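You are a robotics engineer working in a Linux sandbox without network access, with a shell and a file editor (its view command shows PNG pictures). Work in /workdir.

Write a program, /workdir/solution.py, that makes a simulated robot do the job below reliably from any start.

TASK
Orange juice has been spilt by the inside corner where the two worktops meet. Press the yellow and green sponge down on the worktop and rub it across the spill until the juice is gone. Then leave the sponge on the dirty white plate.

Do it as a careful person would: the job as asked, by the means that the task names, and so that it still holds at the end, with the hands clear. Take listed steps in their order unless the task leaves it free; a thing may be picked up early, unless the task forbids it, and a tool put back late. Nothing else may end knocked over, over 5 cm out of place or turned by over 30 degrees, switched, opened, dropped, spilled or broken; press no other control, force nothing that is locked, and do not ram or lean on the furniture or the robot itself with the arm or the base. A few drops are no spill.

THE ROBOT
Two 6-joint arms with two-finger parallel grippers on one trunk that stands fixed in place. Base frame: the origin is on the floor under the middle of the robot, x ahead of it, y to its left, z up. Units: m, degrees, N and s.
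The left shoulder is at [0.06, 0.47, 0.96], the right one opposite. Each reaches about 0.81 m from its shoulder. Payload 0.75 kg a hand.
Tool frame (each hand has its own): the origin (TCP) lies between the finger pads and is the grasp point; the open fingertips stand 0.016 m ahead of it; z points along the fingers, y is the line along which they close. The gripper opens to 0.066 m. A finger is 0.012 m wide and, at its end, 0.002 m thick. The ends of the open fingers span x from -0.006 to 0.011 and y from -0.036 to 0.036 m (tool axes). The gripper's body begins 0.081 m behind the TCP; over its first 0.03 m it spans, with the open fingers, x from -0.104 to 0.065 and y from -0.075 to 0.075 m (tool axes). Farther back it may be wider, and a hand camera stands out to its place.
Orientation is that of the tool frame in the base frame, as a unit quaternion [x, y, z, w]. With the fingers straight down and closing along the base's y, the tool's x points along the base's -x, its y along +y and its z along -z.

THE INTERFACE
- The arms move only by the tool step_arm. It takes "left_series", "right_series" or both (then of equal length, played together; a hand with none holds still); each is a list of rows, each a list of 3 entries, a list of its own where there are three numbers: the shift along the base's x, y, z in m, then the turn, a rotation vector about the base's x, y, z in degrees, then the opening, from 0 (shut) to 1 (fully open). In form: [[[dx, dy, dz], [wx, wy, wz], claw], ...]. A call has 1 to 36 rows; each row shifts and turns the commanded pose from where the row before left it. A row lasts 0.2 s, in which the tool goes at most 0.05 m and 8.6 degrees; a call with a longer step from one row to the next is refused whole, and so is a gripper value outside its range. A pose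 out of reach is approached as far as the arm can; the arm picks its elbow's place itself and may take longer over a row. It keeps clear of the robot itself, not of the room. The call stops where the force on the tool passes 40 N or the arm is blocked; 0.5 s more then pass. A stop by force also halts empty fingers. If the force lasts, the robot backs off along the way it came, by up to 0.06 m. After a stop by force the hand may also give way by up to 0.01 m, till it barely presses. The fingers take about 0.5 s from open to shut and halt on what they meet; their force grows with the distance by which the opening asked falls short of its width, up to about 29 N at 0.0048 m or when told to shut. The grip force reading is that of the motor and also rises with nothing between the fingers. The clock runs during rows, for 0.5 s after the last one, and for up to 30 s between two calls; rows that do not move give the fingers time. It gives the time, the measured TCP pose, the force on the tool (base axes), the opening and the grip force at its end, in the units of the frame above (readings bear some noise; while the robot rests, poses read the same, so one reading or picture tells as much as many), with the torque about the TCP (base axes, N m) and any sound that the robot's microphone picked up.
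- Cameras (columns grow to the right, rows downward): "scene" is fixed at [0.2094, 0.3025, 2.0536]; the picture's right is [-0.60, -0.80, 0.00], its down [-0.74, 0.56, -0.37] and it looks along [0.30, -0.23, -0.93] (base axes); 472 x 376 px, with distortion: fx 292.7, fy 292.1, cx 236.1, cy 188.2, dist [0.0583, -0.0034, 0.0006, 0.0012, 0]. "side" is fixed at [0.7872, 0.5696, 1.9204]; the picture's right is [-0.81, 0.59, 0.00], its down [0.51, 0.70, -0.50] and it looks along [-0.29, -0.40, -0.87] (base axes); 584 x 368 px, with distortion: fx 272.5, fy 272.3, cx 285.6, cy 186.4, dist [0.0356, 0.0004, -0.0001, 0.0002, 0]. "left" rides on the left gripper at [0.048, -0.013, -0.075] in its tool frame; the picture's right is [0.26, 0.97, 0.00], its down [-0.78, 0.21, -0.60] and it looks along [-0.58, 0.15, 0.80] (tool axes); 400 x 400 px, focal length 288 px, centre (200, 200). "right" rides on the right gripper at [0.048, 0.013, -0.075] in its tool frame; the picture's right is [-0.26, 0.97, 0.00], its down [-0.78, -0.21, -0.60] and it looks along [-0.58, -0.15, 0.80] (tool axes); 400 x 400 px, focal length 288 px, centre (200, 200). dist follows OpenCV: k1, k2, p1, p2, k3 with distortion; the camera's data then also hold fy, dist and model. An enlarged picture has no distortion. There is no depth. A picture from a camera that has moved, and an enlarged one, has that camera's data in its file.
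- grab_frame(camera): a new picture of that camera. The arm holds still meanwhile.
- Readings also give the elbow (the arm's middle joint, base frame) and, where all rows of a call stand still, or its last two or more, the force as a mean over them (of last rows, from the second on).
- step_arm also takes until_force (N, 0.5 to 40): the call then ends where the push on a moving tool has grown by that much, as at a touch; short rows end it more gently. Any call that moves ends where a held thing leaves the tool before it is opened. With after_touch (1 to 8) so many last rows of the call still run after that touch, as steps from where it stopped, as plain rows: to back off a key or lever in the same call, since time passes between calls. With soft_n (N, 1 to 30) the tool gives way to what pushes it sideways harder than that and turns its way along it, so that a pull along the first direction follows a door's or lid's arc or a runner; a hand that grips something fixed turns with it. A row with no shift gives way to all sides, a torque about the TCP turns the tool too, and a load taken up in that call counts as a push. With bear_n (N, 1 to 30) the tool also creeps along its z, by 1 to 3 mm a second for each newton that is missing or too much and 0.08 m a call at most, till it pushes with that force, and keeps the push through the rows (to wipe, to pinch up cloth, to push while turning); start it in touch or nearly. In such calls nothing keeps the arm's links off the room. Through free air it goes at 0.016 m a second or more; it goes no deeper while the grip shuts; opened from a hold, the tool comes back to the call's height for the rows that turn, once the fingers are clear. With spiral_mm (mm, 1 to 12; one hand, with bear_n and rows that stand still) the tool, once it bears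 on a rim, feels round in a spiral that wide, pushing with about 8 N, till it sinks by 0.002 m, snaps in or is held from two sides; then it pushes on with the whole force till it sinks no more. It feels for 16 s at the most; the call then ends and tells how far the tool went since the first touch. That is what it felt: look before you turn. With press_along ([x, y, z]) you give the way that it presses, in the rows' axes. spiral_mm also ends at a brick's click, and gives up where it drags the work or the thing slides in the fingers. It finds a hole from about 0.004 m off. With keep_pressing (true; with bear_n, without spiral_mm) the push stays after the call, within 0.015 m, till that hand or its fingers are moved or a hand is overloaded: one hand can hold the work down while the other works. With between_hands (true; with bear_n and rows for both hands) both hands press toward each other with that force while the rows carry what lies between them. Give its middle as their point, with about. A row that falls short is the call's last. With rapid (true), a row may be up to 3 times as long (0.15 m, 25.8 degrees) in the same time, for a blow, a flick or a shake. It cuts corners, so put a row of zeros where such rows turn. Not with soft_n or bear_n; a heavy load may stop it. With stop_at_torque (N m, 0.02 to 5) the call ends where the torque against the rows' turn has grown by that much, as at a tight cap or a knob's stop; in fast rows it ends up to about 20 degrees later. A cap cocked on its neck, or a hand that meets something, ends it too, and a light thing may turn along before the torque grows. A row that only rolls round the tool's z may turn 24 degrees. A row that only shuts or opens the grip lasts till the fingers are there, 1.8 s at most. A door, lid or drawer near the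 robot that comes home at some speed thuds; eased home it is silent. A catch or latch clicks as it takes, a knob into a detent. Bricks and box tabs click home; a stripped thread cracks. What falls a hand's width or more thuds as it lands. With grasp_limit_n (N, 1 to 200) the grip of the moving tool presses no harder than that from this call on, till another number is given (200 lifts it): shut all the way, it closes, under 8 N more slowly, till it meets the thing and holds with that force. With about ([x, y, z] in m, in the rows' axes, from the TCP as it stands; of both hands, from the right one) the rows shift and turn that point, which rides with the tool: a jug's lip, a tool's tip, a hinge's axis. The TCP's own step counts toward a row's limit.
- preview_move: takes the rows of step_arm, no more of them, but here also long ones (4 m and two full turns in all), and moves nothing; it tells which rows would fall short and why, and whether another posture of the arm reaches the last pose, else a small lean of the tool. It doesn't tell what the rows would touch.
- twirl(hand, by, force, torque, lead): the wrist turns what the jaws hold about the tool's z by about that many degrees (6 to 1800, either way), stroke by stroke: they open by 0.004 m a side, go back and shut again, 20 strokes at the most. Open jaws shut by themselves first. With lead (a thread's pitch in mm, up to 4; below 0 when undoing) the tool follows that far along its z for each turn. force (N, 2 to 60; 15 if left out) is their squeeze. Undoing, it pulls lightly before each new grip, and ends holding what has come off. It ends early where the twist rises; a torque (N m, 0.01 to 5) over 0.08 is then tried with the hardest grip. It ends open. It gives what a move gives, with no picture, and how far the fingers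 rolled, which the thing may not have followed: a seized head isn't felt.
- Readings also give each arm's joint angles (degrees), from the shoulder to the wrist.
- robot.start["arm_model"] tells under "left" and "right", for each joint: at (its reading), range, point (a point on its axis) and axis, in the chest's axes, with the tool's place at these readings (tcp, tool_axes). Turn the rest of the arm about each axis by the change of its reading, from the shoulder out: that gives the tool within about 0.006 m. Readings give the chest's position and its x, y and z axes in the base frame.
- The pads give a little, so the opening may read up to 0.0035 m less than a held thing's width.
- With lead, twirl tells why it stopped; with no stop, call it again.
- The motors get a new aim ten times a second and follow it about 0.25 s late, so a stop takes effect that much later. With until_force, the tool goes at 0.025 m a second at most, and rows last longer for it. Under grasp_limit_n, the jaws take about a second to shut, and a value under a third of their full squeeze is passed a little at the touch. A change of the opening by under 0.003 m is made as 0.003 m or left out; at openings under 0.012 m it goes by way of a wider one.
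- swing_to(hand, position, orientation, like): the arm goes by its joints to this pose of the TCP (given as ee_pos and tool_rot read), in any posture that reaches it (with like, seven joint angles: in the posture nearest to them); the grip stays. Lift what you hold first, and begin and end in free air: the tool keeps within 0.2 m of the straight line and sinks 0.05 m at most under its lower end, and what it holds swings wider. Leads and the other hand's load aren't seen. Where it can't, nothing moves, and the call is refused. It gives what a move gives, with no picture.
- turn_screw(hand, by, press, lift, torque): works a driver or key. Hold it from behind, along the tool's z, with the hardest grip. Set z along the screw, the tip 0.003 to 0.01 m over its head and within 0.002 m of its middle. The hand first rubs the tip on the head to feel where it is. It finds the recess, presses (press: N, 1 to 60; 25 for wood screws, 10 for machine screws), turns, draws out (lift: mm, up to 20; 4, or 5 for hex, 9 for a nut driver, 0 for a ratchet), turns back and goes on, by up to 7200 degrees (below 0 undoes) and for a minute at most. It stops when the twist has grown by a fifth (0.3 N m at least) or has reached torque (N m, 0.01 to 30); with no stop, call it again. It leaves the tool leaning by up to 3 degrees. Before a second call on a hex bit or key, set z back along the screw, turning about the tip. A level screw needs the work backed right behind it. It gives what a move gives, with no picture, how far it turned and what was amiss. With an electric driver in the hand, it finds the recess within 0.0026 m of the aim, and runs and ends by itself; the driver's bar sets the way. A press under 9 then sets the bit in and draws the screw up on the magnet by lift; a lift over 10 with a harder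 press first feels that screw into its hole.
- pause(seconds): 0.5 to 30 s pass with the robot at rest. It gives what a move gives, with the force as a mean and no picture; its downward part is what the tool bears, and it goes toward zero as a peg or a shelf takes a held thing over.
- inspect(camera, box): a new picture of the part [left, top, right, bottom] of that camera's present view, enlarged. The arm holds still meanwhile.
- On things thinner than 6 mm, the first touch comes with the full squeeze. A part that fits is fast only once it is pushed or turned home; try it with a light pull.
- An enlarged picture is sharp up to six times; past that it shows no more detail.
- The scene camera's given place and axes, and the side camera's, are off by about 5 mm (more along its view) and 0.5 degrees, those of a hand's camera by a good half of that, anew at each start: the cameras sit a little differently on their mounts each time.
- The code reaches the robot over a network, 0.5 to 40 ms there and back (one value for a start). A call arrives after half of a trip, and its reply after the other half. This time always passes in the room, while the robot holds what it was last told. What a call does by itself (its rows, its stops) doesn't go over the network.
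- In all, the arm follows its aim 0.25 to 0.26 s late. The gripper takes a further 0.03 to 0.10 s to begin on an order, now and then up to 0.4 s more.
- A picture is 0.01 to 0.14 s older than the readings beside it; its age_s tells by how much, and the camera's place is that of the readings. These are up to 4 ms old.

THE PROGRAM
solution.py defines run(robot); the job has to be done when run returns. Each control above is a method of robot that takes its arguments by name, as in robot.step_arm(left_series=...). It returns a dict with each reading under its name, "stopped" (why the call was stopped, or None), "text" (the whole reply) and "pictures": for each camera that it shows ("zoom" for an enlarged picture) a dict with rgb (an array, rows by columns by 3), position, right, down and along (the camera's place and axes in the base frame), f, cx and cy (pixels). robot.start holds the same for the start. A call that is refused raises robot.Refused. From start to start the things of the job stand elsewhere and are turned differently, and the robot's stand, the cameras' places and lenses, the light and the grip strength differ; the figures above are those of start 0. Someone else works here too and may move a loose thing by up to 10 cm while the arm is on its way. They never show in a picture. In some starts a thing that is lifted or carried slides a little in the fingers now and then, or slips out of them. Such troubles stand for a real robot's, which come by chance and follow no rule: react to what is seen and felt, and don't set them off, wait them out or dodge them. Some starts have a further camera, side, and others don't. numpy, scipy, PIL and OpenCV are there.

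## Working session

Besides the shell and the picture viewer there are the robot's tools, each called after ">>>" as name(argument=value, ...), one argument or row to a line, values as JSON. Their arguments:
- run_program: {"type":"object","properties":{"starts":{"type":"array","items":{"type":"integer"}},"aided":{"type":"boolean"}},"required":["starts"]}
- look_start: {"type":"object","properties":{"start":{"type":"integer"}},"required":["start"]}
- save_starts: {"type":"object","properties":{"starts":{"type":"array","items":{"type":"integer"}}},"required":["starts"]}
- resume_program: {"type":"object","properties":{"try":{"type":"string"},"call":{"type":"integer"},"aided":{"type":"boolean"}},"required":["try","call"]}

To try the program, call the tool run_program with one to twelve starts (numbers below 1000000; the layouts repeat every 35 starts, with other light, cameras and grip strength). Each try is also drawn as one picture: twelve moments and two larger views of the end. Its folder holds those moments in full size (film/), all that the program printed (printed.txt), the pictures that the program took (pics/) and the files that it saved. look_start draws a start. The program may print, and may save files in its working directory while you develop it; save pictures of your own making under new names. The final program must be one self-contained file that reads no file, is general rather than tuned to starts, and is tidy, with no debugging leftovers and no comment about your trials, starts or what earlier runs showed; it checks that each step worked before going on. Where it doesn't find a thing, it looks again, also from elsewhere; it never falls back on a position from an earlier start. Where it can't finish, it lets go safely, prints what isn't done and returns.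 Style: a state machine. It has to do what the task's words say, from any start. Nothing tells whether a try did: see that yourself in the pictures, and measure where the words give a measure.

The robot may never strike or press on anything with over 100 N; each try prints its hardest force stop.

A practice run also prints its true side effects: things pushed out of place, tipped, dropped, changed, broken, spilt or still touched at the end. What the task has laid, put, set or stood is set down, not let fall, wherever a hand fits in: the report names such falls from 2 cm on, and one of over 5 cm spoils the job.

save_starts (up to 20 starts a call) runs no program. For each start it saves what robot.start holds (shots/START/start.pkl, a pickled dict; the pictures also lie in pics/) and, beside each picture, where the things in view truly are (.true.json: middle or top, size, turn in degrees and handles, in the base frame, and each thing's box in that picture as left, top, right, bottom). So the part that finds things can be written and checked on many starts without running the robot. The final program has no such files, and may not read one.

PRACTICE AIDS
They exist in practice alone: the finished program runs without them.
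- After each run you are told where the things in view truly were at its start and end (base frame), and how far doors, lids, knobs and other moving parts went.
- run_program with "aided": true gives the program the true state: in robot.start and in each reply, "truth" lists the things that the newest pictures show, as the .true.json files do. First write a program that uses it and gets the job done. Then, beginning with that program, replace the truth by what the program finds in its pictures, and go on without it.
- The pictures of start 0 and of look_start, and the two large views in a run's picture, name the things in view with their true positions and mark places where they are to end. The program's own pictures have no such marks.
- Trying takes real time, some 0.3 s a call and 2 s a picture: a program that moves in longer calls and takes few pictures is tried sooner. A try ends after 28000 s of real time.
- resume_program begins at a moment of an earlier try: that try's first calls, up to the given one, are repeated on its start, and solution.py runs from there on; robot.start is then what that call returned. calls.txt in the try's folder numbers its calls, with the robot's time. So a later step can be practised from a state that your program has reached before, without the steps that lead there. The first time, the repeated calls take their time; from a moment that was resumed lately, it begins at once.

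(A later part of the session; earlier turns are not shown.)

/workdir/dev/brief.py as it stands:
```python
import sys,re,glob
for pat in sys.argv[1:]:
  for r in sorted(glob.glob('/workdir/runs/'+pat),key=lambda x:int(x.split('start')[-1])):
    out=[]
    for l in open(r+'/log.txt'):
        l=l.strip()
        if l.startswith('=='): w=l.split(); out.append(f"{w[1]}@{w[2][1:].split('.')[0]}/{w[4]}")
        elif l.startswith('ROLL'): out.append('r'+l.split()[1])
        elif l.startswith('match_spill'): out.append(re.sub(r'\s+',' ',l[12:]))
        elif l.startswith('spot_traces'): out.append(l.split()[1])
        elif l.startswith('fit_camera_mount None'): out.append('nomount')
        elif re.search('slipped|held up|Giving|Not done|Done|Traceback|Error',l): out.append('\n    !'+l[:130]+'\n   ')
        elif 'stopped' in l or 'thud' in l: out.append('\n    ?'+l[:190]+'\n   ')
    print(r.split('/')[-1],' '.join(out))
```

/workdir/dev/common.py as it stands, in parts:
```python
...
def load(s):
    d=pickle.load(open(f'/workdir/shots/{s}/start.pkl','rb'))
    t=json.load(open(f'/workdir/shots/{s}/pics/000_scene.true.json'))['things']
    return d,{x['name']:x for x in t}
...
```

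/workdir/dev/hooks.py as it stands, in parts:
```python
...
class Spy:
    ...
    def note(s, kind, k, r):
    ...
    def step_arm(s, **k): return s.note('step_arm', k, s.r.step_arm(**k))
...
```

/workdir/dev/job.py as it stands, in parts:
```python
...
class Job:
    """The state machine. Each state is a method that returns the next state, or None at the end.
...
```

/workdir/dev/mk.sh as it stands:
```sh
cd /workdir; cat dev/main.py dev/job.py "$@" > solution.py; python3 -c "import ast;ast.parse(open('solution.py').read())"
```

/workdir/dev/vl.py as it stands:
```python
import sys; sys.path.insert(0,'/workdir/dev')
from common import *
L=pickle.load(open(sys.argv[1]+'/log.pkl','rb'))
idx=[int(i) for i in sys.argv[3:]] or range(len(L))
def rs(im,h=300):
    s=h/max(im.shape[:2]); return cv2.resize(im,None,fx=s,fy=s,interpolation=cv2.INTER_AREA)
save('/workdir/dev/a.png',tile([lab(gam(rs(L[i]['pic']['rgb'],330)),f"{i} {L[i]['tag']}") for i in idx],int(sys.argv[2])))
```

View /workdir/dev/a.png

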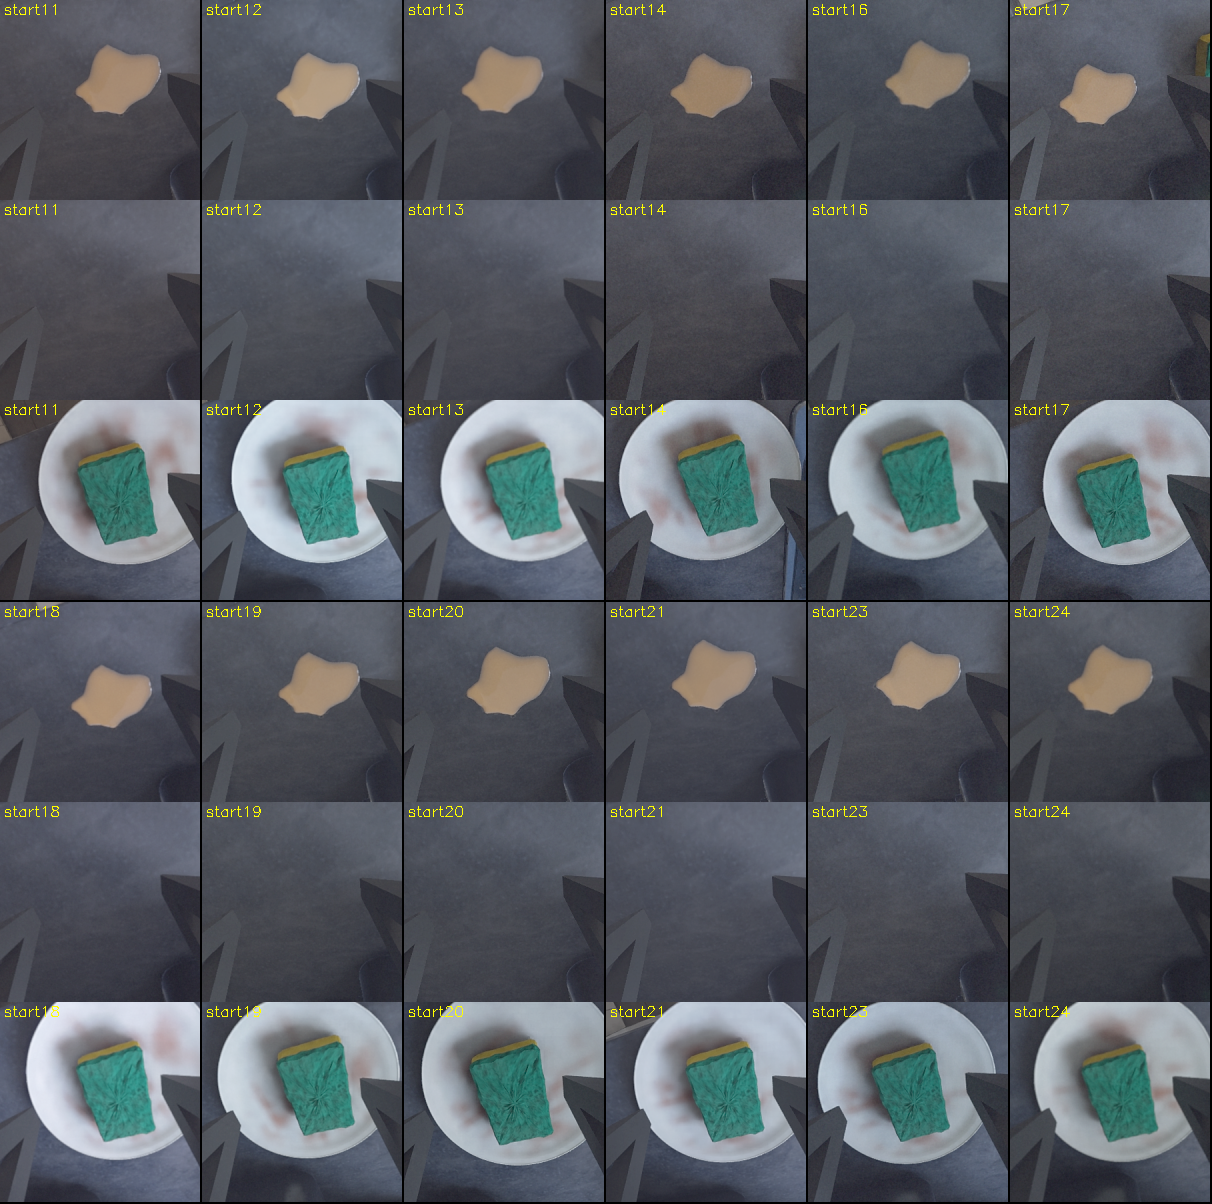

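```bash
cd /workdir; cat > dev/mkfaults.py <<'E'
import sys,pickle
tab={}
for a in sys.argv[1:]:
    n,f=a.split('='); s=pickle.load(open(f'/workdir/shots/{n}/start.pkl','rb'))
    tab[f]=list(s['left_ee_pos'])+list(s['right_ee_pos'])
open('/workdir/dev/faults.py','w').write('FAULTS=%r\n'%tab+'''
def _fault(start):
    k=np.array(list(start['left_ee_pos'])+list(start['right_ee_pos']))
    return min(FAULTS,key=lambda f:np.linalg.norm(k-FAULTS[f]))
_step=Spy.step_arm
def _drop(s,to=None,turn=0):
    def go(rows): return s.r.step_arm(right_series=rows)
    if to is not None:
        d=np.array(to); n=int(max(np.linalg.norm(d)/0.02,abs(turn)/6))+1
        go([[(d/n).tolist(),[0,0,turn/n],0.3]]*n)
    z=[0,0,0]
    go([[z,z,1.0]]*4); go([[z,z,1.0]]*2); go([[[0,0,0.01],z,1.0]]*3)
    print('  FAULT dropped'); s.done=True
    return s.note('step_arm',dict(right_series=[[z,z,0.3]]),go([[z,z,0.3]]*4))
def _step2(s,**k):
    f=_fault(s.start); h=s.job.hand
    if not getattr(s,'done',False) and h.carrying and 'right_series' in k:
        rows=k['right_series']; flat=np.linalg.norm(np.sum([r[0] for r in rows],axis=0)[:2])
        def part(x):
            kk=dict(k); kk['right_series']=rows[:max(1,int(len(rows)*x))]; s.r.step_arm(**kk)
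        if f=='lift' and s.tag=='grasp': part(1); return _drop(s)
        if f=='carry' and s.tag=='wipe' and flat>0.05: part(0.5); return _drop(s)
        if f=='wipe' and 'bear_n' in k: part(0.6); return _drop(s)
        if f=='aside' and s.tag=='wipe' and s.job.rounds_left<7: return _drop(s)
        if f=='way' and s.tag=='place' and flat>0.1: part(0.45); return _drop(s)
        if f=='rim' and s.tag=='place' and flat>0.1: part(0.8); return _drop(s)
        if f=='toaster' and s.tag=='wipe': return _drop(s,[0.06,0,0])
        if f=='edge' and s.tag=='wipe': return _drop(s,[-0.09,0,0],25)
        if f=='left' and s.tag=='wipe': return _drop(s,[0.0,-0.03,0],55)
    return _step(s,**k)
Spy.step_arm=_step2
_init=Job.__init__
def _init2(self,robot):
    _init(self,robot); f=_fault(robot.start)
    if f=='noside': self.cameras=['scene']
Job.__init__=_init2
_ti=Job.traces_in
def _ti2(self,camera,view):
    r=_ti(self,camera,view)
    if _fault(self.robot.start)=='again' and camera=='right' and self.returns_left==2: return self.spill[:200]
    return r
Job.traces_in=_ti2
_sv=Job.align
def _sv2(self):
    if _fault(self.robot.start)=='moved' and not getattr(self,'mv',0):
        self.mv=1; self.sponge.middle=self.sponge.middle+[-0.06,-0.08,0]
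    return _sv(self)
Job.align=_sv2
''')
E
python3 dev/mkfaults.py 26=lift 28=carry 30=wipe 31=aside 32=way 33=rim 1=toaster 2=edge 7=left 15=noside 22=again 25=moved; sh dev/mk.sh dev/hooks.py dev/faults.py; sed -i "s/slipped|held up/FAULT|slipped|held up/" dev/brief.py
```

```text
(no output)
```

>>> run_program(
  starts=[26,28,30,31,32,33,1,2,7,15,22,25],
  aided=true,
)

```text
start 26: the program ran to its end; ended at 183 s after 126 calls; force stops 0; side effects: none; picture: runs/016_start26/film.png
truly, at the start (base frame, m): scouring sponge middle [0.47, -0.41, 0.916]; side plate middle [0.448, -0.19, 0.91], turned -79.0 degrees; dish rack middle [0.654, 0.132, 0.943], turned -90.0 degrees
truly, at the end (base frame, m): scouring sponge middle [0.441, -0.182, 0.922]; side plate middle [0.448, -0.19, 0.91], turned -79.0 degrees; tea towel middle [0.02, -0.908, 0.902], its own corners [[-0.147, -0.794, 0.901], [-0.145, -0.799, 0.902], [-0.138, -0.798, 0.904], [-0.134, -0.798, 0.906]], 26% lying open; waste knob middle [0.449, 0.451, 0.91], turned to 70.0 degrees (shut 0.0, open 70.0)
truly, parts that move: waste knob turns from 0 (shut) to 70 (open) degrees: 70 at the start, 70 to 70 on the way, 70 at the end; toaster lever slides from 0 (shut) to 56 (open) mm: -0 at the start, -0 to -0 on the way, -0 at the end; browning dial turns from 0 (shut) to 240 (open) degrees: 60 at the start, 60 to 60 on the way, 60 at the end; right pan cupboard door turns from 0 (shut) to 88 (open) degrees: 0 at the start, 0 to 0 on the way, 0 at the end

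start 28: the program ran to its end; ended at 222 s after 176 calls; force stops 0; side effects: none; picture: runs/016_start28/film.png
truly, at the start (base frame, m): scouring sponge middle [0.47, -0.41, 0.916]; side plate middle [0.457, -0.203, 0.91], turned -114.0 degrees; toaster middle [0.682, -0.395, 0.993], turned -90.0 degrees; dish rack middle [0.654, 0.132, 0.943], turned -90.0 degrees; toaster lever middle [0.682, -0.446, 1.011], slid to -0.0 (shut 0.0, open 0.056)
truly, at the end (base frame, m): scouring sponge middle [0.457, -0.186, 0.922]; side plate middle [0.457, -0.203, 0.91], turned -114.0 degrees; tea towel middle [0.02, -0.908, 0.902], its own corners [[-0.147, -0.794, 0.901], [-0.145, -0.799, 0.902], [-0.138, -0.798, 0.904], [-0.134, -0.798, 0.906]], 26% lying open; waste knob middle [0.449, 0.451, 0.91], turned to 70.0 degrees (shut 0.0, open 70.0)
truly, parts that move: toaster lever slides from 0 (shut) to 56 (open) mm: -0 at the start, -0 to -0 on the way, -0 at the end; waste knob turns from 0 (shut) to 70 (open) degrees: 70 at the start, 70 to 70 on the way, 70 at the end; browning dial turns from 0 (shut) to 240 (open) degrees: 60 at the start, 60 to 60 on the way, 60 at the end; right pan cupboard door turns from 0 (shut) to 88 (open) degrees: 0 at the start, 0 to 0 on the way, 0 at the end

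start 30: the program ran to its end; ended at 180 s after 116 calls; force stops 0; side effects: none; picture: runs/016_start30/film.png
truly, at the start (base frame, m): scouring sponge middle [0.42, -0.41, 0.916]; side plate middle [0.392, -0.148, 0.91], turned 83.0 degrees; dish rack middle [0.604, 0.131, 0.943], turned -90.0 degrees; waste knob middle [0.399, 0.451, 0.91], turned to 70.0 degrees (shut 0.0, open 70.0)
truly, at the end (base frame, m): scouring sponge middle [0.421, -0.229, 0.922]; side plate middle [0.412, -0.235, 0.91], turned 83.0 degrees; waste knob middle [0.399, 0.451, 0.91], turned to 70.0 degrees (shut 0.0, open 70.0); tea towel middle [-0.03, -0.908, 0.902], its own corners [[-0.197, -0.794, 0.901], [-0.195, -0.799, 0.902], [-0.189, -0.798, 0.904], [-0.184, -0.798, 0.906]], 26% lying open; dish rack middle [0.604, 0.131, 0.943], turned -90.0 degrees
truly, parts that move: waste knob turns from 0 (shut) to 70 (open) degrees: 70 at the start, 70 to 70 on the way, 70 at the end; browning dial turns from 0 (shut) to 240 (open) degrees: 60 at the start, 60 to 60 on the way, 60 at the end; toaster lever slides from 0 (shut) to 56 (open) mm: -0 at the start, -0 to -0 on the way, -0 at the end

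start 31: the program ran to its end; ended at 186 s after 135 calls; force stops 0; side effects: none; picture: runs/016_start31/film.png
truly, at the start (base frame, m): scouring sponge middle [0.42, -0.41, 0.916]; side plate middle [0.381, -0.166, 0.91], turned 14.0 degrees; dish rack middle [0.604, 0.131, 0.943], turned -90.0 degrees; toaster middle [0.632, -0.395, 0.993], turned -90.0 degrees; toaster lever middle [0.632, -0.447, 1.011], slid to -0.0 (shut 0.0, open 0.056)
truly, at the end (base frame, m): scouring sponge middle [0.39, -0.179, 0.922]; side plate middle [0.381, -0.166, 0.91], turned 14.0 degrees; waste knob middle [0.399, 0.451, 0.91], turned to 70.0 degrees (shut 0.0, open 70.0); tea towel middle [-0.03, -0.908, 0.902], its own corners [[-0.197, -0.794, 0.901], [-0.195, -0.799, 0.902], [-0.189, -0.798, 0.904], [-0.184, -0.798, 0.906]], 26% lying open
truly, parts that move: toaster lever slides from 0 (shut) to 56 (open) mm: -0 at the start, -0 to -0 on the way, -0 at the end; waste knob turns from 0 (shut) to 70 (open) degrees: 70 at the start, 70 to 70 on the way, 70 at the end; browning dial turns from 0 (shut) to 240 (open) degrees: 60 at the start, 60 to 60 on the way, 60 at the end; right pan cupboard door turns from 0 (shut) to 88 (open) degrees: 0 at the start, 0 to 0 on the way, 0 at the end

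start 32: the program ran to its end; ended at 205 s after 158 calls; force stops 0; side effects: none; picture: runs/016_start32/film.png
truly, at the start (base frame, m): scouring sponge middle [0.47, -0.41, 0.916]; side plate middle [0.449, -0.158, 0.91], turned 166.0 degrees; dish rack middle [0.654, 0.131, 0.943], turned -90.0 degrees; toaster middle [0.682, -0.395, 0.993], turned -90.0 degrees
truly, at the end (base frame, m): scouring sponge middle [0.451, -0.154, 0.922]; side plate middle [0.449, -0.158, 0.91], turned 166.0 degrees; tea towel middle [0.02, -0.908, 0.902], its own corners [[-0.147, -0.794, 0.901], [-0.145, -0.799, 0.902], [-0.139, -0.798, 0.904], [-0.134, -0.798, 0.906]], 26% lying open; waste knob middle [0.449, 0.451, 0.91], turned to 70.0 degrees (shut 0.0, open 70.0)
truly, parts that move: waste knob turns from 0 (shut) to 70 (open) degrees: 70 at the start, 70 to 70 on the way, 70 at the end; toaster lever slides from 0 (shut) to 56 (open) mm: -0 at the start, -0 to -0 on the way, -0 at the end; browning dial turns from 0 (shut) to 240 (open) degrees: 60 at the start, 60 to 60 on the way, 60 at the end; right pan cupboard door turns from 0 (shut) to 88 (open) degrees: 0 at the start, 0 to 0 on the way, 0 at the end

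start 33: the program ran to its end; ended at 290 s after 245 calls; force stops 0; side effects: none; picture: runs/016_start33/film.png
truly, at the start (base frame, m): scouring sponge middle [0.47, -0.41, 0.916]; side plate middle [0.46, -0.23, 0.91], turned 165.0 degrees; dish rack middle [0.654, 0.132, 0.943], turned -90.0 degrees; toaster middle [0.682, -0.395, 0.993], turned -90.0 degrees
truly, at the end (base frame, m): scouring sponge middle [0.463, -0.152, 0.922]; side plate middle [0.467, -0.161, 0.91], turned 164.0 degrees; tea towel middle [0.02, -0.908, 0.902], its own corners [[-0.147, -0.794, 0.901], [-0.145, -0.799, 0.902], [-0.138, -0.798, 0.904], [-0.134, -0.798, 0.906]], 26% lying open; waste knob middle [0.449, 0.451, 0.91], turned to 70.0 degrees (shut 0.0, open 70.0)
truly, parts that move: waste knob turns from 0 (shut) to 70 (open) degrees: 70 at the start, 70 to 70 on the way, 70 at the end; toaster lever slides from 0 (shut) to 56 (open) mm: -0 at the start, -0 to -0 on the way, -0 at the end; browning dial turns from 0 (shut) to 240 (open) degrees: 60 at the start, 60 to 60 on the way, 60 at the end; right pan cupboard door turns from 0 (shut) to 88 (open) degrees: 0 at the start, 0 to 0 on the way, 0 at the end

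start 1: the program ran to its end; ended at 206 s after 167 calls; force stops 0; side effects: none; picture: runs/016_start1/film.png
truly, at the start (base frame, m): scouring sponge middle [0.37, -0.41, 0.916]; side plate middle [0.335, -0.193, 0.91], turned -3.0 degrees; toaster middle [0.582, -0.395, 0.993], turned -90.0 degrees; toaster lever middle [0.582, -0.447, 1.011], slid to -0.0 (shut 0.0, open 0.056); dish rack middle [0.554, 0.131, 0.943], turned -90.0 degrees; browning dial middle [0.582, -0.539, 0.945], turned to 60.0 degrees (shut 0.0, open 240.0); waste knob middle [0.349, 0.451, 0.91], turned to 70.0 degrees (shut 0.0, open 70.0)
truly, at the end (base frame, m): scouring sponge middle [0.392, -0.174, 0.922]; side plate middle [0.386, -0.155, 0.91], turned -6.0 degrees; waste knob middle [0.349, 0.451, 0.91], turned to 70.0 degrees (shut 0.0, open 70.0); dish rack middle [0.554, 0.131, 0.943], turned -90.0 degrees; tea towel middle [-0.08, -0.908, 0.902], its own corners [[-0.247, -0.794, 0.901], [-0.245, -0.799, 0.902], [-0.239, -0.798, 0.904], [-0.234, -0.798, 0.906]], 26% lying open; browning dial middle [0.594, -0.539, 0.945], turned to 60.0 degrees (shut 0.0, open 240.0)
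truly, parts that move: toaster lever slides from 0 (shut) to 56 (open) mm: -0 at the start, -0 to -0 on the way, -0 at the end; browning dial turns from 0 (shut) to 240 (open) degrees: 60 at the start, 60 to 60 on the way, 60 at the end; waste knob turns from 0 (shut) to 70 (open) degrees: 70 at the start, 70 to 70 on the way, 70 at the end; right pan cupboard door turns from 0 (shut) to 88 (open) degrees: 0 at the start, 0 to 0 on the way, 0 at the end

start 2: the program ran to its end; ended at 177 s after 132 calls; force stops 0; side effects: none; picture: runs/016_start2/film.png
truly, at the start (base frame, m): scouring sponge middle [0.47, -0.41, 0.916]; side plate middle [0.43, -0.246, 0.91], turned 91.0 degrees; dish rack middle [0.654, 0.131, 0.943], turned -90.0 degrees; toaster middle [0.682, -0.395, 0.993], turned -90.0 degrees
truly, at the end (base frame, m): scouring sponge middle [0.42, -0.249, 0.922]; side plate middle [0.43, -0.246, 0.91], turned 91.0 degrees; tea towel middle [0.02, -0.908, 0.902], its own corners [[-0.147, -0.794, 0.901], [-0.145, -0.799, 0.902], [-0.139, -0.798, 0.904], [-0.134, -0.798, 0.906]], 26% lying open; waste knob middle [0.449, 0.451, 0.91], turned to 70.0 degrees (shut 0.0, open 70.0)
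truly, parts that move: waste knob turns from 0 (shut) to 70 (open) degrees: 70 at the start, 70 to 70 on the way, 70 at the end; browning dial turns from 0 (shut) to 240 (open) degrees: 60 at the start, 60 to 60 on the way, 60 at the end; toaster lever slides from 0 (shut) to 56 (open) mm: -0 at the start, -0 to -0 on the way, -0 at the end; right pan cupboard door turns from 0 (shut) to 88 (open) degrees: 0 at the start, 0 to 0 on the way, 0 at the end

start 7: the program ran to its end; ended at 204 s after 151 calls; force stops 0; side effects: none; picture: runs/016_start7/film.png
truly, at the start (base frame, m): scouring sponge middle [0.47, -0.41, 0.916]; side plate middle [0.482, -0.239, 0.91], turned 91.0 degrees; toaster middle [0.682, -0.395, 0.993], turned -90.0 degrees; dish rack middle [0.654, 0.131, 0.943], turned -90.0 degrees; toaster lever middle [0.682, -0.447, 1.011], slid to -0.0 (shut 0.0, open 0.056); waste knob middle [0.449, 0.451, 0.91], turned to 70.0 degrees (shut 0.0, open 70.0)
truly, at the end (base frame, m): scouring sponge middle [0.477, -0.238, 0.922]; side plate middle [0.482, -0.239, 0.91], turned 91.0 degrees; tea towel middle [0.02, -0.908, 0.902], its own corners [[-0.147, -0.794, 0.901], [-0.145, -0.799, 0.902], [-0.139, -0.798, 0.904], [-0.134, -0.798, 0.906]], 26% lying open; waste knob middle [0.449, 0.451, 0.91], turned to 70.0 degrees (shut 0.0, open 70.0)
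truly, parts that move: toaster lever slides from 0 (shut) to 56 (open) mm: -0 at the start, -0 to -0 on the way, -0 at the end; waste knob turns from 0 (shut) to 70 (open) degrees: 70 at the start, 70 to 70 on the way, 70 at the end; browning dial turns from 0 (shut) to 240 (open) degrees: 60 at the start, 60 to 60 on the way, 60 at the end; right pan cupboard door turns from 0 (shut) to 88 (open) degrees: 0 at the start, 0 to 0 on the way, 0 at the end

start 15: the program ran to its end; ended at 154 s after 88 calls; force stops 0; side effects: none; picture: runs/016_start15/film.png
truly, at the start (base frame, m): scouring sponge middle [0.37, -0.41, 0.916]; side plate middle [0.343, -0.165, 0.91], turned 72.0 degrees; dish rack middle [0.554, 0.132, 0.943], turned -90.0 degrees; toaster middle [0.582, -0.395, 0.993], turned -90.0 degrees; toaster lever middle [0.582, -0.446, 1.011], slid to -0.0 (shut 0.0, open 0.056); waste knob middle [0.349, 0.451, 0.91], turned to 70.0 degrees (shut 0.0, open 70.0)
truly, at the end (base frame, m): scouring sponge middle [0.339, -0.156, 0.922]; side plate middle [0.343, -0.165, 0.91], turned 72.0 degrees; waste knob middle [0.349, 0.451, 0.91], turned to 70.0 degrees (shut 0.0, open 70.0); dish rack middle [0.554, 0.132, 0.943], turned -90.0 degrees; tea towel middle [-0.08, -0.908, 0.902], its own corners [[-0.247, -0.794, 0.901], [-0.245, -0.799, 0.902], [-0.238, -0.798, 0.904], [-0.234, -0.798, 0.906]], 26% lying open
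truly, parts that move: toaster lever slides from 0 (shut) to 56 (open) mm: -0 at the start, -0 to -0 on the way, -0 at the end; waste knob turns from 0 (shut) to 70 (open) degrees: 70 at the start, 70 to 70 on the way, 70 at the end; browning dial turns from 0 (shut) to 240 (open) degrees: 60 at the start, 60 to 60 on the way, 60 at the end; right pan cupboard door turns from 0 (shut) to 88 (open) degrees: 0 at the start, 0 to 0 on the way, 0 at the end

start 22: the program ran to its end; ended at 351 s after 306 calls; force stops 0; side effects: none; picture: runs/016_start22/film.png
truly, at the start (base frame, m): scouring sponge middle [0.42, -0.46, 0.916]; side plate middle [0.397, -0.281, 0.91], turned -177.0 degrees; toaster middle [0.632, -0.445, 0.993], turned -90.0 degrees; toaster lever middle [0.632, -0.497, 1.011], slid to -0.0 (shut 0.0, open 0.056); dish rack middle [0.604, 0.081, 0.943], turned -90.0 degrees; browning dial middle [0.632, -0.589, 0.945], turned to 60.0 degrees (shut 0.0, open 240.0); waste knob middle [0.399, 0.401, 0.91], turned to 70.0 degrees (shut 0.0, open 70.0)
truly, at the end (base frame, m): scouring sponge middle [0.392, -0.286, 0.922]; side plate middle [0.397, -0.281, 0.91], turned -177.0 degrees; waste knob middle [0.399, 0.401, 0.91], turned to 70.0 degrees (shut 0.0, open 70.0); tea towel middle [-0.03, -0.958, 0.902], its own corners [[-0.197, -0.844, 0.901], [-0.195, -0.849, 0.902], [-0.189, -0.848, 0.904], [-0.184, -0.848, 0.906]], 26% lying open
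truly, parts that move: toaster lever slides from 0 (shut) to 56 (open) mm: -0 at the start, -0 to -0 on the way, -0 at the end; browning dial turns from 0 (shut) to 240 (open) degrees: 60 at the start, 60 to 60 on the way, 60 at the end; waste knob turns from 0 (shut) to 70 (open) degrees: 70 at the start, 70 to 70 on the way, 70 at the end; right pan cupboard door turns from 0 (shut) to 88 (open) degrees: 0 at the start, 0 to 0 on the way, 0 at the end

start 25: the program ran to its end; ended at 154 s after 104 calls; force stops 0; side effects: none; picture: runs/016_start25/film.png
truly, at the start (base frame, m): scouring sponge middle [0.47, -0.46, 0.916]; side plate middle [0.457, -0.298, 0.91], turned -4.0 degrees; toaster middle [0.682, -0.445, 0.993], turned -90.0 degrees; toaster lever middle [0.682, -0.497, 1.011], slid to -0.0 (shut 0.0, open 0.056); dish rack middle [0.654, 0.081, 0.943], turned -90.0 degrees; waste knob middle [0.449, 0.401, 0.91], turned to 70.0 degrees (shut 0.0, open 70.0)
truly, at the end (base frame, m): scouring sponge middle [0.45, -0.311, 0.922]; side plate middle [0.457, -0.298, 0.91], turned -4.0 degrees; waste knob middle [0.449, 0.401, 0.91], turned to 70.0 degrees (shut 0.0, open 70.0); tea towel middle [0.02, -0.958, 0.902], its own corners [[-0.147, -0.844, 0.901], [-0.145, -0.849, 0.902], [-0.139, -0.848, 0.904], [-0.134, -0.848, 0.906]], 26% lying open
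truly, parts that move: toaster lever slides from 0 (shut) to 56 (open) mm: -0 at the start, -0 to -0 on the way, -0 at the end; waste knob turns from 0 (shut) to 70 (open) degrees: 70 at the start, 70 to 70 on the way, 70 at the end; browning dial turns from 0 (shut) to 240 (open) degrees: 60 at the start, 60 to 60 on the way, 60 at the end; right pan cupboard door turns from 0 (shut) to 88 (open) degrees: 0 at the start, 0 to 0 on the way, 0 at the end
```

```bash
cd /workdir; python3 dev/brief.py '016_start*' | cut -c1-900
```

```text
016_start1 survey@0/0 calibrate@5/4 map_spill@9/5 [-0.002 0.01 ] align@18/7 straddle@27/11 r-0.2 grasp@29/12 wipe@33/12 
    !FAULT dropped
    
    !The sponge slipped out of the fingers.
    recover@40/14 r-2.4 survey@44/15 align@47/17 straddle@55/21 r1.1 r-1.4 align@60/23 straddle@67/27 r1.5 r-0.8 align@72/29 straddle@80/33 r0.4 grasp@82/34 wipe@87/34 check@120/36 n662 None wipe@125/38 check@136/40 n0 None wipe@140/42 check@173/44 n0 None place@177/46 r-1.3 verify@193/51 n0 finish@201/55 
    !Done: the juice is gone and the sponge lies on the plate.
   
016_start2 survey@0/0 calibrate@5/4 map_spill@9/5 [ 0.002 -0.006] align@18/7 straddle@28/11 r0.1 grasp@30/12 wipe@35/12 
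    !FAULT dropped
    
    !The sponge slipped out of the fingers.
    recover@42/14 r0.5 survey@45/15 align@49/17 straddle@55/21 r-0.8 grasp@57/22 wipe@61/22 check@94/24 n290 n299 wipe@99/26 check@109/28 n0 n0 wipe@114/30 check@146/32 n0 n0 place@151/34 r0.7 verify@167/39 n0 finish@173/43 
    !Done: the juice is gone and the sponge lies on the plate.
   
016_start7 survey@0/0 calibrate@5/4 map_spill@10/5 [ 0. -0.004] align@18/7 straddle@27/11 r-0.0 grasp@29/12 wipe@33/12 
    !FAULT dropped
    
    !The sponge slipped out of the fingers.
    recover@41/14 r-0.3 survey@45/15 align@49/17 straddle@58/22 r2.3 r0.6 align@62/24 straddle@70/28 r-0.5 grasp@72/29 wipe@76/29 check@110/31 n475 n489 wipe@115/33 check@135/35 n0 n0 wipe@140/37 check@172/39 n0 n0 place@176/41 r1.0 verify@193/46 n0 finish@200/50 
    !Done: the juice is gone and the sponge lies on the plate.
   
016_start15 survey@0/0 calibrate@5/2 map_spill@10/3 [-0.004 -0.006] align@20/5 straddle@29/9 r0.4 grasp@31/10 wipe@36/10 check@69/11 n293 wipe@73/12 check@82/13 n0 wipe@87/14 check@120/15 n0 place@125/16 r1.9 verify@142/19 n0 finish@149/22 
    !Done: the juice is gone and the sponge lies on the plate.
   
016_start22 survey@0/0 calibrate@5/4 map_spill@9/5 [0.004 0.002] align@18/7 straddle@28/11 r-0.0 grasp@30/12 wipe@35/12 check@69/14 n259 None wipe@74/16 check@84/18 n0 None wipe@89/20 check@122/22 n0 None place@127/24 r0.3 verify@145/29 n0 survey@152/33 align@156/35 straddle@168/41 r-4.2 r-0.5 align@173/43 straddle@182/47 r-18.0 r-0.2 align@186/49 straddle@194/53 r-20.8 r-16.0 r0.3 align@207/56 straddle@216/60 r-20.7 r0.4 align@220/62 straddle@226/66 r-20.8 r-14.3 r0.8 align@240/69 straddle@248/73 r-13.0 r0.7 align@252/75 straddle@259/79 r-0.7 grasp@261/80 wipe@265/80 check@280/82 n0 None wipe@285/84 check@317/86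 n0 None place@322/88 r0.3 verify@340/93 n0 finish@347/97 
    !Done: the juice is gone and the sponge lies on the plate.
   
016_start25 survey@0/0 calibrate@5/4 map_spill@9/5 [0.008 0.002] align@19/7 straddle@29/12 r0.4 grasp@31/13 wipe@37/13 check@71/15 n194 n268 wipe@76/17 check@86/19 n0 n0 wipe@91/21 check@123/23 n0 n0 place@128/25 r0.3 verify@144/30 n0 finish@150/34 
    !Done: the juice is gone and the sponge lies on the plate.
   
016_start26 survey@0/0 calibrate@6/4 map_spill@11/5 [-0.004 -0.004] align@20/7 straddle@29/11 r0.1 grasp@30/12 
    !FAULT dropped
    
    !The sponge slipped out of the fingers.
    recover@39/12 r1.1 survey@43/13 align@47/15 straddle@56/19 r0.0 grasp@58/20 wipe@63/20 check@96/22 n381 n483 wipe@101/24 check@112/26 n0 n0 wipe@116/28 check@149/30 n0 n0 place@154/32 r1.4 verify@171/37 n0 finish@178/41 
    !Done: the juice is gone and the sponge lies on the plate.
   
016_start28 survey@0/0 calibrate@6/4 map_spill@10/5 [-0.006 0.002] align@19/7 straddle@33/13 r0.5 grasp@36/14 wipe@40/14 
    !FAULT dropped
    
    !The sponge slipped out of the fingers.
    recover@47/16 r1.3 survey@50/17 align@54/19 straddle@63/23 r-2.3 r0.4 align@67/25 straddle@76/30 r-1.1 r1.0 align@80/32 straddle@88/36 r-1.0 grasp@90/37 wipe@94/37 check@126/39 n632 n911 wipe@132/41 check@151/43 n0 n0 wipe@156/45 check@188/47 n0 n0 place@193/49 r0.5 verify@210/54 n0 finish@218/58 
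    !Done: the juice is gone and the sponge lies on the plate.
   
016_start30 survey@0/0 calibrate@6/4 map_spill@10/5 [-0.004 0. ] align@20/7 straddle@29/11 r-0.6 grasp@31/12 wipe@35/12 
    !FAULT dropped
    check@70/14 n631 n885 wipe@76/16 check@103/18 n0 n0 wipe@107/20 check@140/22 n0 n0 place@145/24 r10.7 r0.5 verify@169/30 n0 finish@176/34 
    !Done: the juice is gone and the sponge lies on the plate.
   
016_start31 survey@0/0 calibrate@6/4 map_spill@10/5 [0. 0.006] align@20/7 straddle@30/11 r0.3 grasp@32/12 wipe@36/12 check@70/14 n311 n356 wipe@75/16 
    !FAULT dropped
    
    !The sponge slipped out of the fingers.
    recover@80/18 r0.1 survey@84/19 align@87/21 straddle@96/25 r0.4 grasp@98/26 wipe@103/26 check@114/28 n0 n0 wipe@118/30 check@151/32 n0 n0 place@156/34 r-0.4 verify@174/39 n0 finish@181/43 
    !Done: the juice is gone and the sponge lies on the plate.
   
016_start32 survey@0/0 calibrate@6/4 map_spill@10/5 [-0.004 -0.002] align@20/7 straddle@29/11 r0.2 grasp@31/12 wipe@36/12 check@70/14 n527 n611 wipe@74/16 check@92/18 n0 n0 wipe@97/20 check@131/22 n0 n0 place@136/24 
    !FAULT dropped
    
    !The sponge slipped out of the fingers.
    recover@145/26 r0.2 survey@148/27 align@151/29 straddle@161/33 r-2.7 r-0.4 align@164/35 straddle@174/40 r-0.0 grasp@176/41 place@180/41 r0.3 verify@193/46 n0 finish@201/50 
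    !Done: the juice is gone and the sponge lies on the plate.
   
016_start33 survey@0/0 calibrate@6/4 nomount map_spill@12/6 [-0.002 0. ] align@22/8 straddle@31/12 r0.4 grasp@33/13 wipe@39/13 check@72/15 n469 None wipe@77/17 check@95/19 n0 None wipe@100/21 check@134/23 n0 None place@139/25 
    !FAULT dropped
    
    !The sponge slipped out of the fingers.
    recover@150/27 rNone survey@153/28 align@157/30 survey@187/42 align@192/44 survey@222/56 align@226/58 straddle@243/65 r1.5 r0.5 align@247/67 straddle@254/71 r-1.0 grasp@256/72 place@263/72 r1.1 verify@277/77 n0 finish@285/81 
    !Done: the juice is gone and the sponge lies on the plate.
   
```

```bash
cd /workdir; awk '/== align t15[0-9]/,/== grasp t26/' runs/016_start22/log.txt | grep -v "^  \. t" | cut -c1-130 | head -120; python3 dev/vl.py runs/016_start22 4 35 38 40 41 46 47 78 79
```

```text
== align t156.1 pic 35
  . pic 35 true sponge [0.394, -0.286, 0.922] 0.938 rel [-0.049  0.002  0.131] [[0.397, -0.281, 0.91]]
  spot_sponge 1.73 [ 0.41   -0.287   0.9158] 0
  fit_sponge misfit 0.45 at [ 0.4024 -0.2862  0.9222] h 1.6 z0.0315 tilt [ 0.8 -1.1]
  fit_sponge misfit 6.52 at [ 0.35   -0.2818  0.962 ] h -0.4 z0.062 tilt [-0.3 17.8]
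  . pic 36 true sponge [0.394, -0.286, 0.922] 0.938 rel [-0.014  0.001  0.079] [[0.397, -0.281, 0.91]]
  fit_sponge misfit 0.47 at [ 0.3988 -0.2865  0.9192] h 1.8 z0.0315 tilt [ 0.8 -0.5]
  . pic 37 true sponge [0.394, -0.286, 0.922] 0.938 rel [0.001 0.001 0.051] [[0.397, -0.281, 0.91]]
  fit_sponge misfit 0.50 at [ 0.3971 -0.2861  0.9194] h 1.9 z0.0315 tilt [0.9 0.1]
  . pic 38 true sponge [0.394, -0.286, 0.922] 0.938 rel [0.011 0.004 0.038] [[0.397, -0.281, 0.91]]
  fit_sponge misfit 0.54 at [ 0.3964 -0.2863  0.9199] h 1.8 z0.0315 tilt [0.8 0. ]
  . pic 39 true sponge [0.394, -0.286, 0.922] 0.938 rel [ 0.01  -0.001  0.039] [[0.397, -0.281, 0.91]]
  fit_sponge misfit 0.73 at [ 0.3967 -0.2862  0.9199] h 1.7 z0.0315 tilt [ 0.6 -0.1]
  . pic 40 true sponge [0.394, -0.286, 0.922] 0.938 rel [0.008 0.002 0.039] [[0.397, -0.281, 0.91]]
  fit_sponge misfit 0.51 at [ 0.396  -0.2866  0.9199] h 1.8 z0.0315 tilt [0.7 0.1]
== straddle t168.9 pic 41
  . pic 41 true sponge [0.394, -0.286, 0.922] 0.938 rel [0.005 0.001 0.022] [[0.397, -0.281, 0.91]]
  fit_sponge misfit 2.90 at [ 0.3973 -0.2889  0.9187] h 1.4 z0.0315 tilt [-3.5  0.4]
  ROLL -4.2
  . pic 42 true sponge [0.393, -0.287, 0.922] 0.938 rel [0.011 0.    0.04 ] [[0.397, -0.281, 0.91]]
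  fit_sponge misfit 0.71 at [ 0.3959 -0.288   0.9207] h 4.6 z0.0315 tilt [ 0.3 -0.3]
  ROLL -0.5
== align t173.9 pic 43
  . pic 43 true sponge [0.393, -0.287, 0.922] 0.938 rel [-0.049  0.004  0.138] [[0.397, -0.281, 0.91]]
  spot_sponge 1.74 [ 0.4079 -0.2896  0.9158] 5
  fit_sponge misfit 0.45 at [ 0.4011 -0.288   0.922 ] h 4.6 z0.0315 tilt [ 0.8 -1.3]
  fit_sponge misfit 4.43 at [ 0.3649 -0.3187  0.9417] h 9.1 z0.062 tilt [-19.3   9.7]
  . pic 44 true sponge [0.393, -0.287, 0.922] 0.938 rel [-0.016  0.005  0.075] [[0.397, -0.281, 0.91]]
  fit_sponge misfit 0.47 at [ 0.3975 -0.2881  0.92  ] h 4.8 z0.0315 tilt [ 0.8 -0.6]
  . pic 45 true sponge [0.393, -0.287, 0.922] 0.938 rel [-0.005  0.005  0.048] [[0.397, -0.281, 0.91]]
  fit_sponge misfit 0.60 at [ 0.3964 -0.2876  0.9193] h 4.9 z0.0315 tilt [0.9 0. ]
  . pic 46 true sponge [0.393, -0.287, 0.922] 0.938 rel [0.011 0.003 0.039] [[0.397, -0.281, 0.91]]
  fit_sponge misfit 0.53 at [ 0.3954 -0.2877  0.9198] h 4.7 z0.0315 tilt [ 0.8 -0. ]
== straddle t182.0 pic 47
  . pic 47 true sponge [0.393, -0.287, 0.922] 0.938 rel [0.012 0.001 0.019] [[0.397, -0.281, 0.91]]
  fit_sponge misfit 2.55 at [ 0.4    -0.2959  0.9241] h -0.5 z0.0315 tilt [-16.8  -5.4]
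  ROLL -18.0
  . pic 48 true sponge [0.397, -0.279, 0.922] 0.938 rel [0.013 0.009 0.04 ] [[0.397, -0.281, 0.91]]
  fit_sponge misfit 0.53 at [ 0.3997 -0.2792  0.9201] h 8.8 z0.0315 tilt [ 0.5 -0.2]
  ROLL -0.2
== align t186.1 pic 49
  . pic 49 true sponge [0.397, -0.279, 0.922] 0.938 rel [-0.055  0.013  0.139] [[0.397, -0.281, 0.91]]
  spot_sponge 1.74 [ 0.4108 -0.2802  0.9158] 9
  fit_sponge misfit 0.47 at [ 0.4053 -0.2797  0.9213] h 8.7 z0.0315 tilt [ 1.  -1.3]
  fit_sponge misfit 6.64 at [ 0.3508 -0.2851  0.962 ] h 6.6 z0.062 tilt [-3.9 16.1]
  . pic 50 true sponge [0.397, -0.279, 0.922] 0.938 rel [-0.015  0.006  0.075] [[0.397, -0.281, 0.91]]
  fit_sponge misfit 0.52 at [ 0.401  -0.2795  0.9201] h 9.0 z0.0315 tilt [ 0.8 -0.6]
  . pic 51 true sponge [0.397, -0.279, 0.922] 0.938 rel [0.001 0.005 0.052] [[0.397, -0.281, 0.91]]
  fit_sponge misfit 0.61 at [ 0.4002 -0.2795  0.9194] h 8.9 z0.0315 tilt [ 0.6 -0.2]
  . pic 52 true sponge [0.397, -0.279, 0.922] 0.938 rel [0.012 0.004 0.039] [[0.397, -0.281, 0.91]]
  fit_sponge misfit 0.76 at [ 0.3992 -0.2794  0.9194] h 9.3 z0.0315 tilt [0.5 0.1]
== straddle t194.0 pic 53
  . pic 53 true sponge [0.397, -0.279, 0.922] 0.938 rel [0.01  0.002 0.019] [[0.397, -0.281, 0.91]]
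  fit_sponge misfit 3.36 at [ 0.4044 -0.2882  0.9238] h 3.9 z0.0315 tilt [-19.5  -6.7]
  ROLL -20.8
  . pic 54 true sponge [0.4, -0.275, 0.931] 0.955 rel [0.01  0.005 0.032] [[0.397, -0.281, 0.91]]
  fit_sponge misfit 2.31 at [ 0.3981 -0.2865  0.9285] h 14.0 z0.0315 tilt [-16.4   5.3]
  ROLL -16.0
  . pic 55 true sponge [0.401, -0.289, 0.922] 0.938 rel [ 0.016 -0.008  0.048] [[0.397, -0.281, 0.91]]
  fit_sponge misfit 0.86 at [ 0.4055 -0.2893  0.9188] h 8.9 z0.0315 tilt [ 1.1 -0.6]
  ROLL 0.3
== align t207.4 pic 56
  . pic 56 true sponge [0.401, -0.289, 0.922] 0.938 rel [-0.053 -0.005  0.139] [[0.397, -0.281, 0.91]]
  spot_sponge 1.74 [ 0.4156 -0.2909  0.9158] 8
  fit_sponge misfit 0.45 at [ 0.4097 -0.2897  0.9218] h 8.1 z0.0315 tilt [ 1.1 -1.4]
  fit_sponge misfit 4.55 at [ 0.3782 -0.322   0.9433] h 13.0 z0.062 tilt [-19.3   6.5]
  . pic 57 true sponge [0.401, -0.289, 0.922] 0.938 rel [-0.015  0.005  0.074] [[0.397, -0.281, 0.91]]
  fit_sponge misfit 0.53 at [ 0.4057 -0.2893  0.9199] h 8.4 z0.0315 tilt [ 1.  -0.6]
  . pic 58 true sponge [0.401, -0.289, 0.922] 0.938 rel [0.002 0.005 0.051] [[0.397, -0.281, 0.91]]
  fit_sponge misfit 0.62 at [ 0.4046 -0.2894  0.9189] h 8.4 z0.0315 tilt [ 0.9 -0.2]
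  . pic 59 true sponge [0.401, -0.289, 0.922] 0.938 rel [0.012 0.005 0.04 ] [[0.397, -0.281, 0.91]]
  fit_sponge misfit 0.67 at [ 0.4037 -0.2898  0.9193] h 8.6 z0.0315 tilt [0.8 0.1]
== straddle t216.1 pic 60
  . pic 60 true sponge [0.401, -0.289, 0.922] 0.938 rel [0.01  0.003 0.019] [[0.397, -0.281, 0.91]]
  fit_sponge misfit 3.43 at [ 0.408  -0.2989  0.9239] h 3.2 z0.0315 tilt [-19.2  -6.4]
  ROLL -20.7
  . pic 61 true sponge [0.4, -0.292, 0.922] 0.938 rel [ 0.017 -0.     0.037] [[0.397, -0.281, 0.91]]
  fit_sponge misfit 0.84 at [ 0.4041 -0.292   0.9195] h 11.0 z0.0315 tilt [ 1.1 -0.2]
  ROLL 0.4
== align t220.2 pic 62
  . pic 62 true sponge [0.4, -0.292, 0.922] 0.938 rel [-0.048  0.004  0.139] [[0.397, -0.281, 0.91]]
  spot_sponge 1.75 [ 0.4133 -0.2934  0.9158] 9
  fit_sponge misfit 0.44 at [ 0.4083 -0.2924  0.9213] h 10.2 z0.0315 tilt [ 1.2 -1.4]
  fit_sponge misfit 6.60 at [ 0.3533 -0.2988  0.962 ] h 7.6 z0.062 tilt [-4.3 16.8]
  . pic 63 true sponge [0.4, -0.292, 0.922] 0.938 rel [-0.018  0.006  0.081] [[0.397, -0.281, 0.91]]
  fit_sponge misfit 0.47 at [ 0.4055 -0.2923  0.9193] h 10.5 z0.0315 tilt [ 1.  -0.7]
  . pic 64 true sponge [0.4, -0.292, 0.922] 0.938 rel [-0.004  0.007  0.046] [[0.397, -0.281, 0.91]]
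  fit_sponge misfit 0.63 at [ 0.404  -0.2921  0.9189] h 10.6 z0.0315 tilt [ 1.  -0.1]
  . pic 65 true sponge [0.4, -0.292, 0.922] 0.938 rel [0.01  0.004 0.038] [[0.397, -0.281, 0.91]]
  fit_sponge misfit 0.63 at [ 0.4031 -0.2922  0.9197] h 10.3 z0.0315 tilt [ 0.7 -0.1]
== straddle t226.9 pic 66
  . pic 66 true sponge [0.4, -0.292, 0.922] 0.938 rel [0.012 0.002 0.02 ] [[0.397, -0.281, 0.91]]
  fit_sponge misfit 3.17 at [ 0.4092 -0.3013  0.9239] h 5.5 z0.0315 tilt [-19.   -7.5]
  ROLL -20.8
  . pic 67 true sponge [0.404, -0.289, 0.929] 0.951 rel [0.01  0.005 0.031] [[0.397, -0.281, 0.91]]
  fit_sponge misfit 2.27 at [ 0.404  -0.2992  0.9253] h 15.2 z0.0315 tilt [-14.4   3. ]
  ROLL -14.3
  . pic 68 true sponge [0.406, -0.3, 0.922] 0.938 rel [ 0.017 -0.005  0.048] [[0.397, -0.281, 0.91]]
  fit_sponge misfit 0.57 at [ 0.4098 -0.2997  0.919 ] h 13.7 z0.0315 tilt [ 1.6 -0.9]
  ROLL 0.8
== align t240.4 pic 69
  . pic 69 true sponge [0.406, -0.3, 0.922] 0.938 rel [-0.056 -0.004  0.137] [[0.397, -0.281, 0.91]]
  spot_sponge 1.75 [ 0.4184 -0.3024  0.9158] 14
  fit_sponge misfit 0.48 at [ 0.4135 -0.3008  0.9214] h 13.4 z0.0315 tilt [ 1.3 -1.6]
  fit_sponge misfit 4.35 at [ 0.3892 -0.3358  0.9394] h 18.6 z0.062 tilt [-19.3   3.2]
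  . pic 70 true sponge [0.406, -0.3, 0.922] 0.938 rel [-0.022  0.008  0.079] [[0.397, -0.281, 0.91]]
  fit_sponge misfit 0.51 at [ 0.4111 -0.3006  0.9192] h 13.7 z0.0315 tilt [ 1.2 -0.8]
  . pic 71 true sponge [0.406, -0.3, 0.922] 0.938 rel [-0.     0.004  0.05 ] [[0.397, -0.281, 0.91]]
  fit_sponge misfit 0.76 at [ 0.4094 -0.3005  0.9188] h 13.5 z0.0315 tilt [ 0.7 -0.4]
  . pic 72 true sponge [0.406, -0.3, 0.922] 0.938 rel [0.012 0.005 0.04 ] [[0.397, -0.281, 0.91]]
  fit_sponge misfit 0.80 at [ 0.4101 -0.3005  0.9188] h 13.9 z0.0315 tilt [ 1.1 -0.9]
== straddle t248.6 pic 73
  . pic 73 true sponge [0.406, -0.3, 0.923] 0.94 rel [0.011 0.003 0.018] [[0.397, -0.281, 0.91]]
  fit_sponge misfit 2.75 at [ 0.4152 -0.3061  0.921 ] h 8.6 z0.0315 tilt [-11.   -6.5]
  ROLL -13.0
  . pic 74 true sponge [0.405, -0.302, 0.922] 0.938 rel [0.018 0.002 0.037] [[0.397, -0.281, 0.91]]
  fit_sponge misfit 0.51 at [ 0.4102 -0.3009  0.9191] h 14.4 z0.0315 tilt [ 1.7 -1.4]
  ROLL 0.7
== align t252.9 pic 75
  . pic 75 true sponge [0.405, -0.302, 0.922] 0.938 rel [-0.05   0.005  0.135] [[0.397, -0.281, 0.91]]
```

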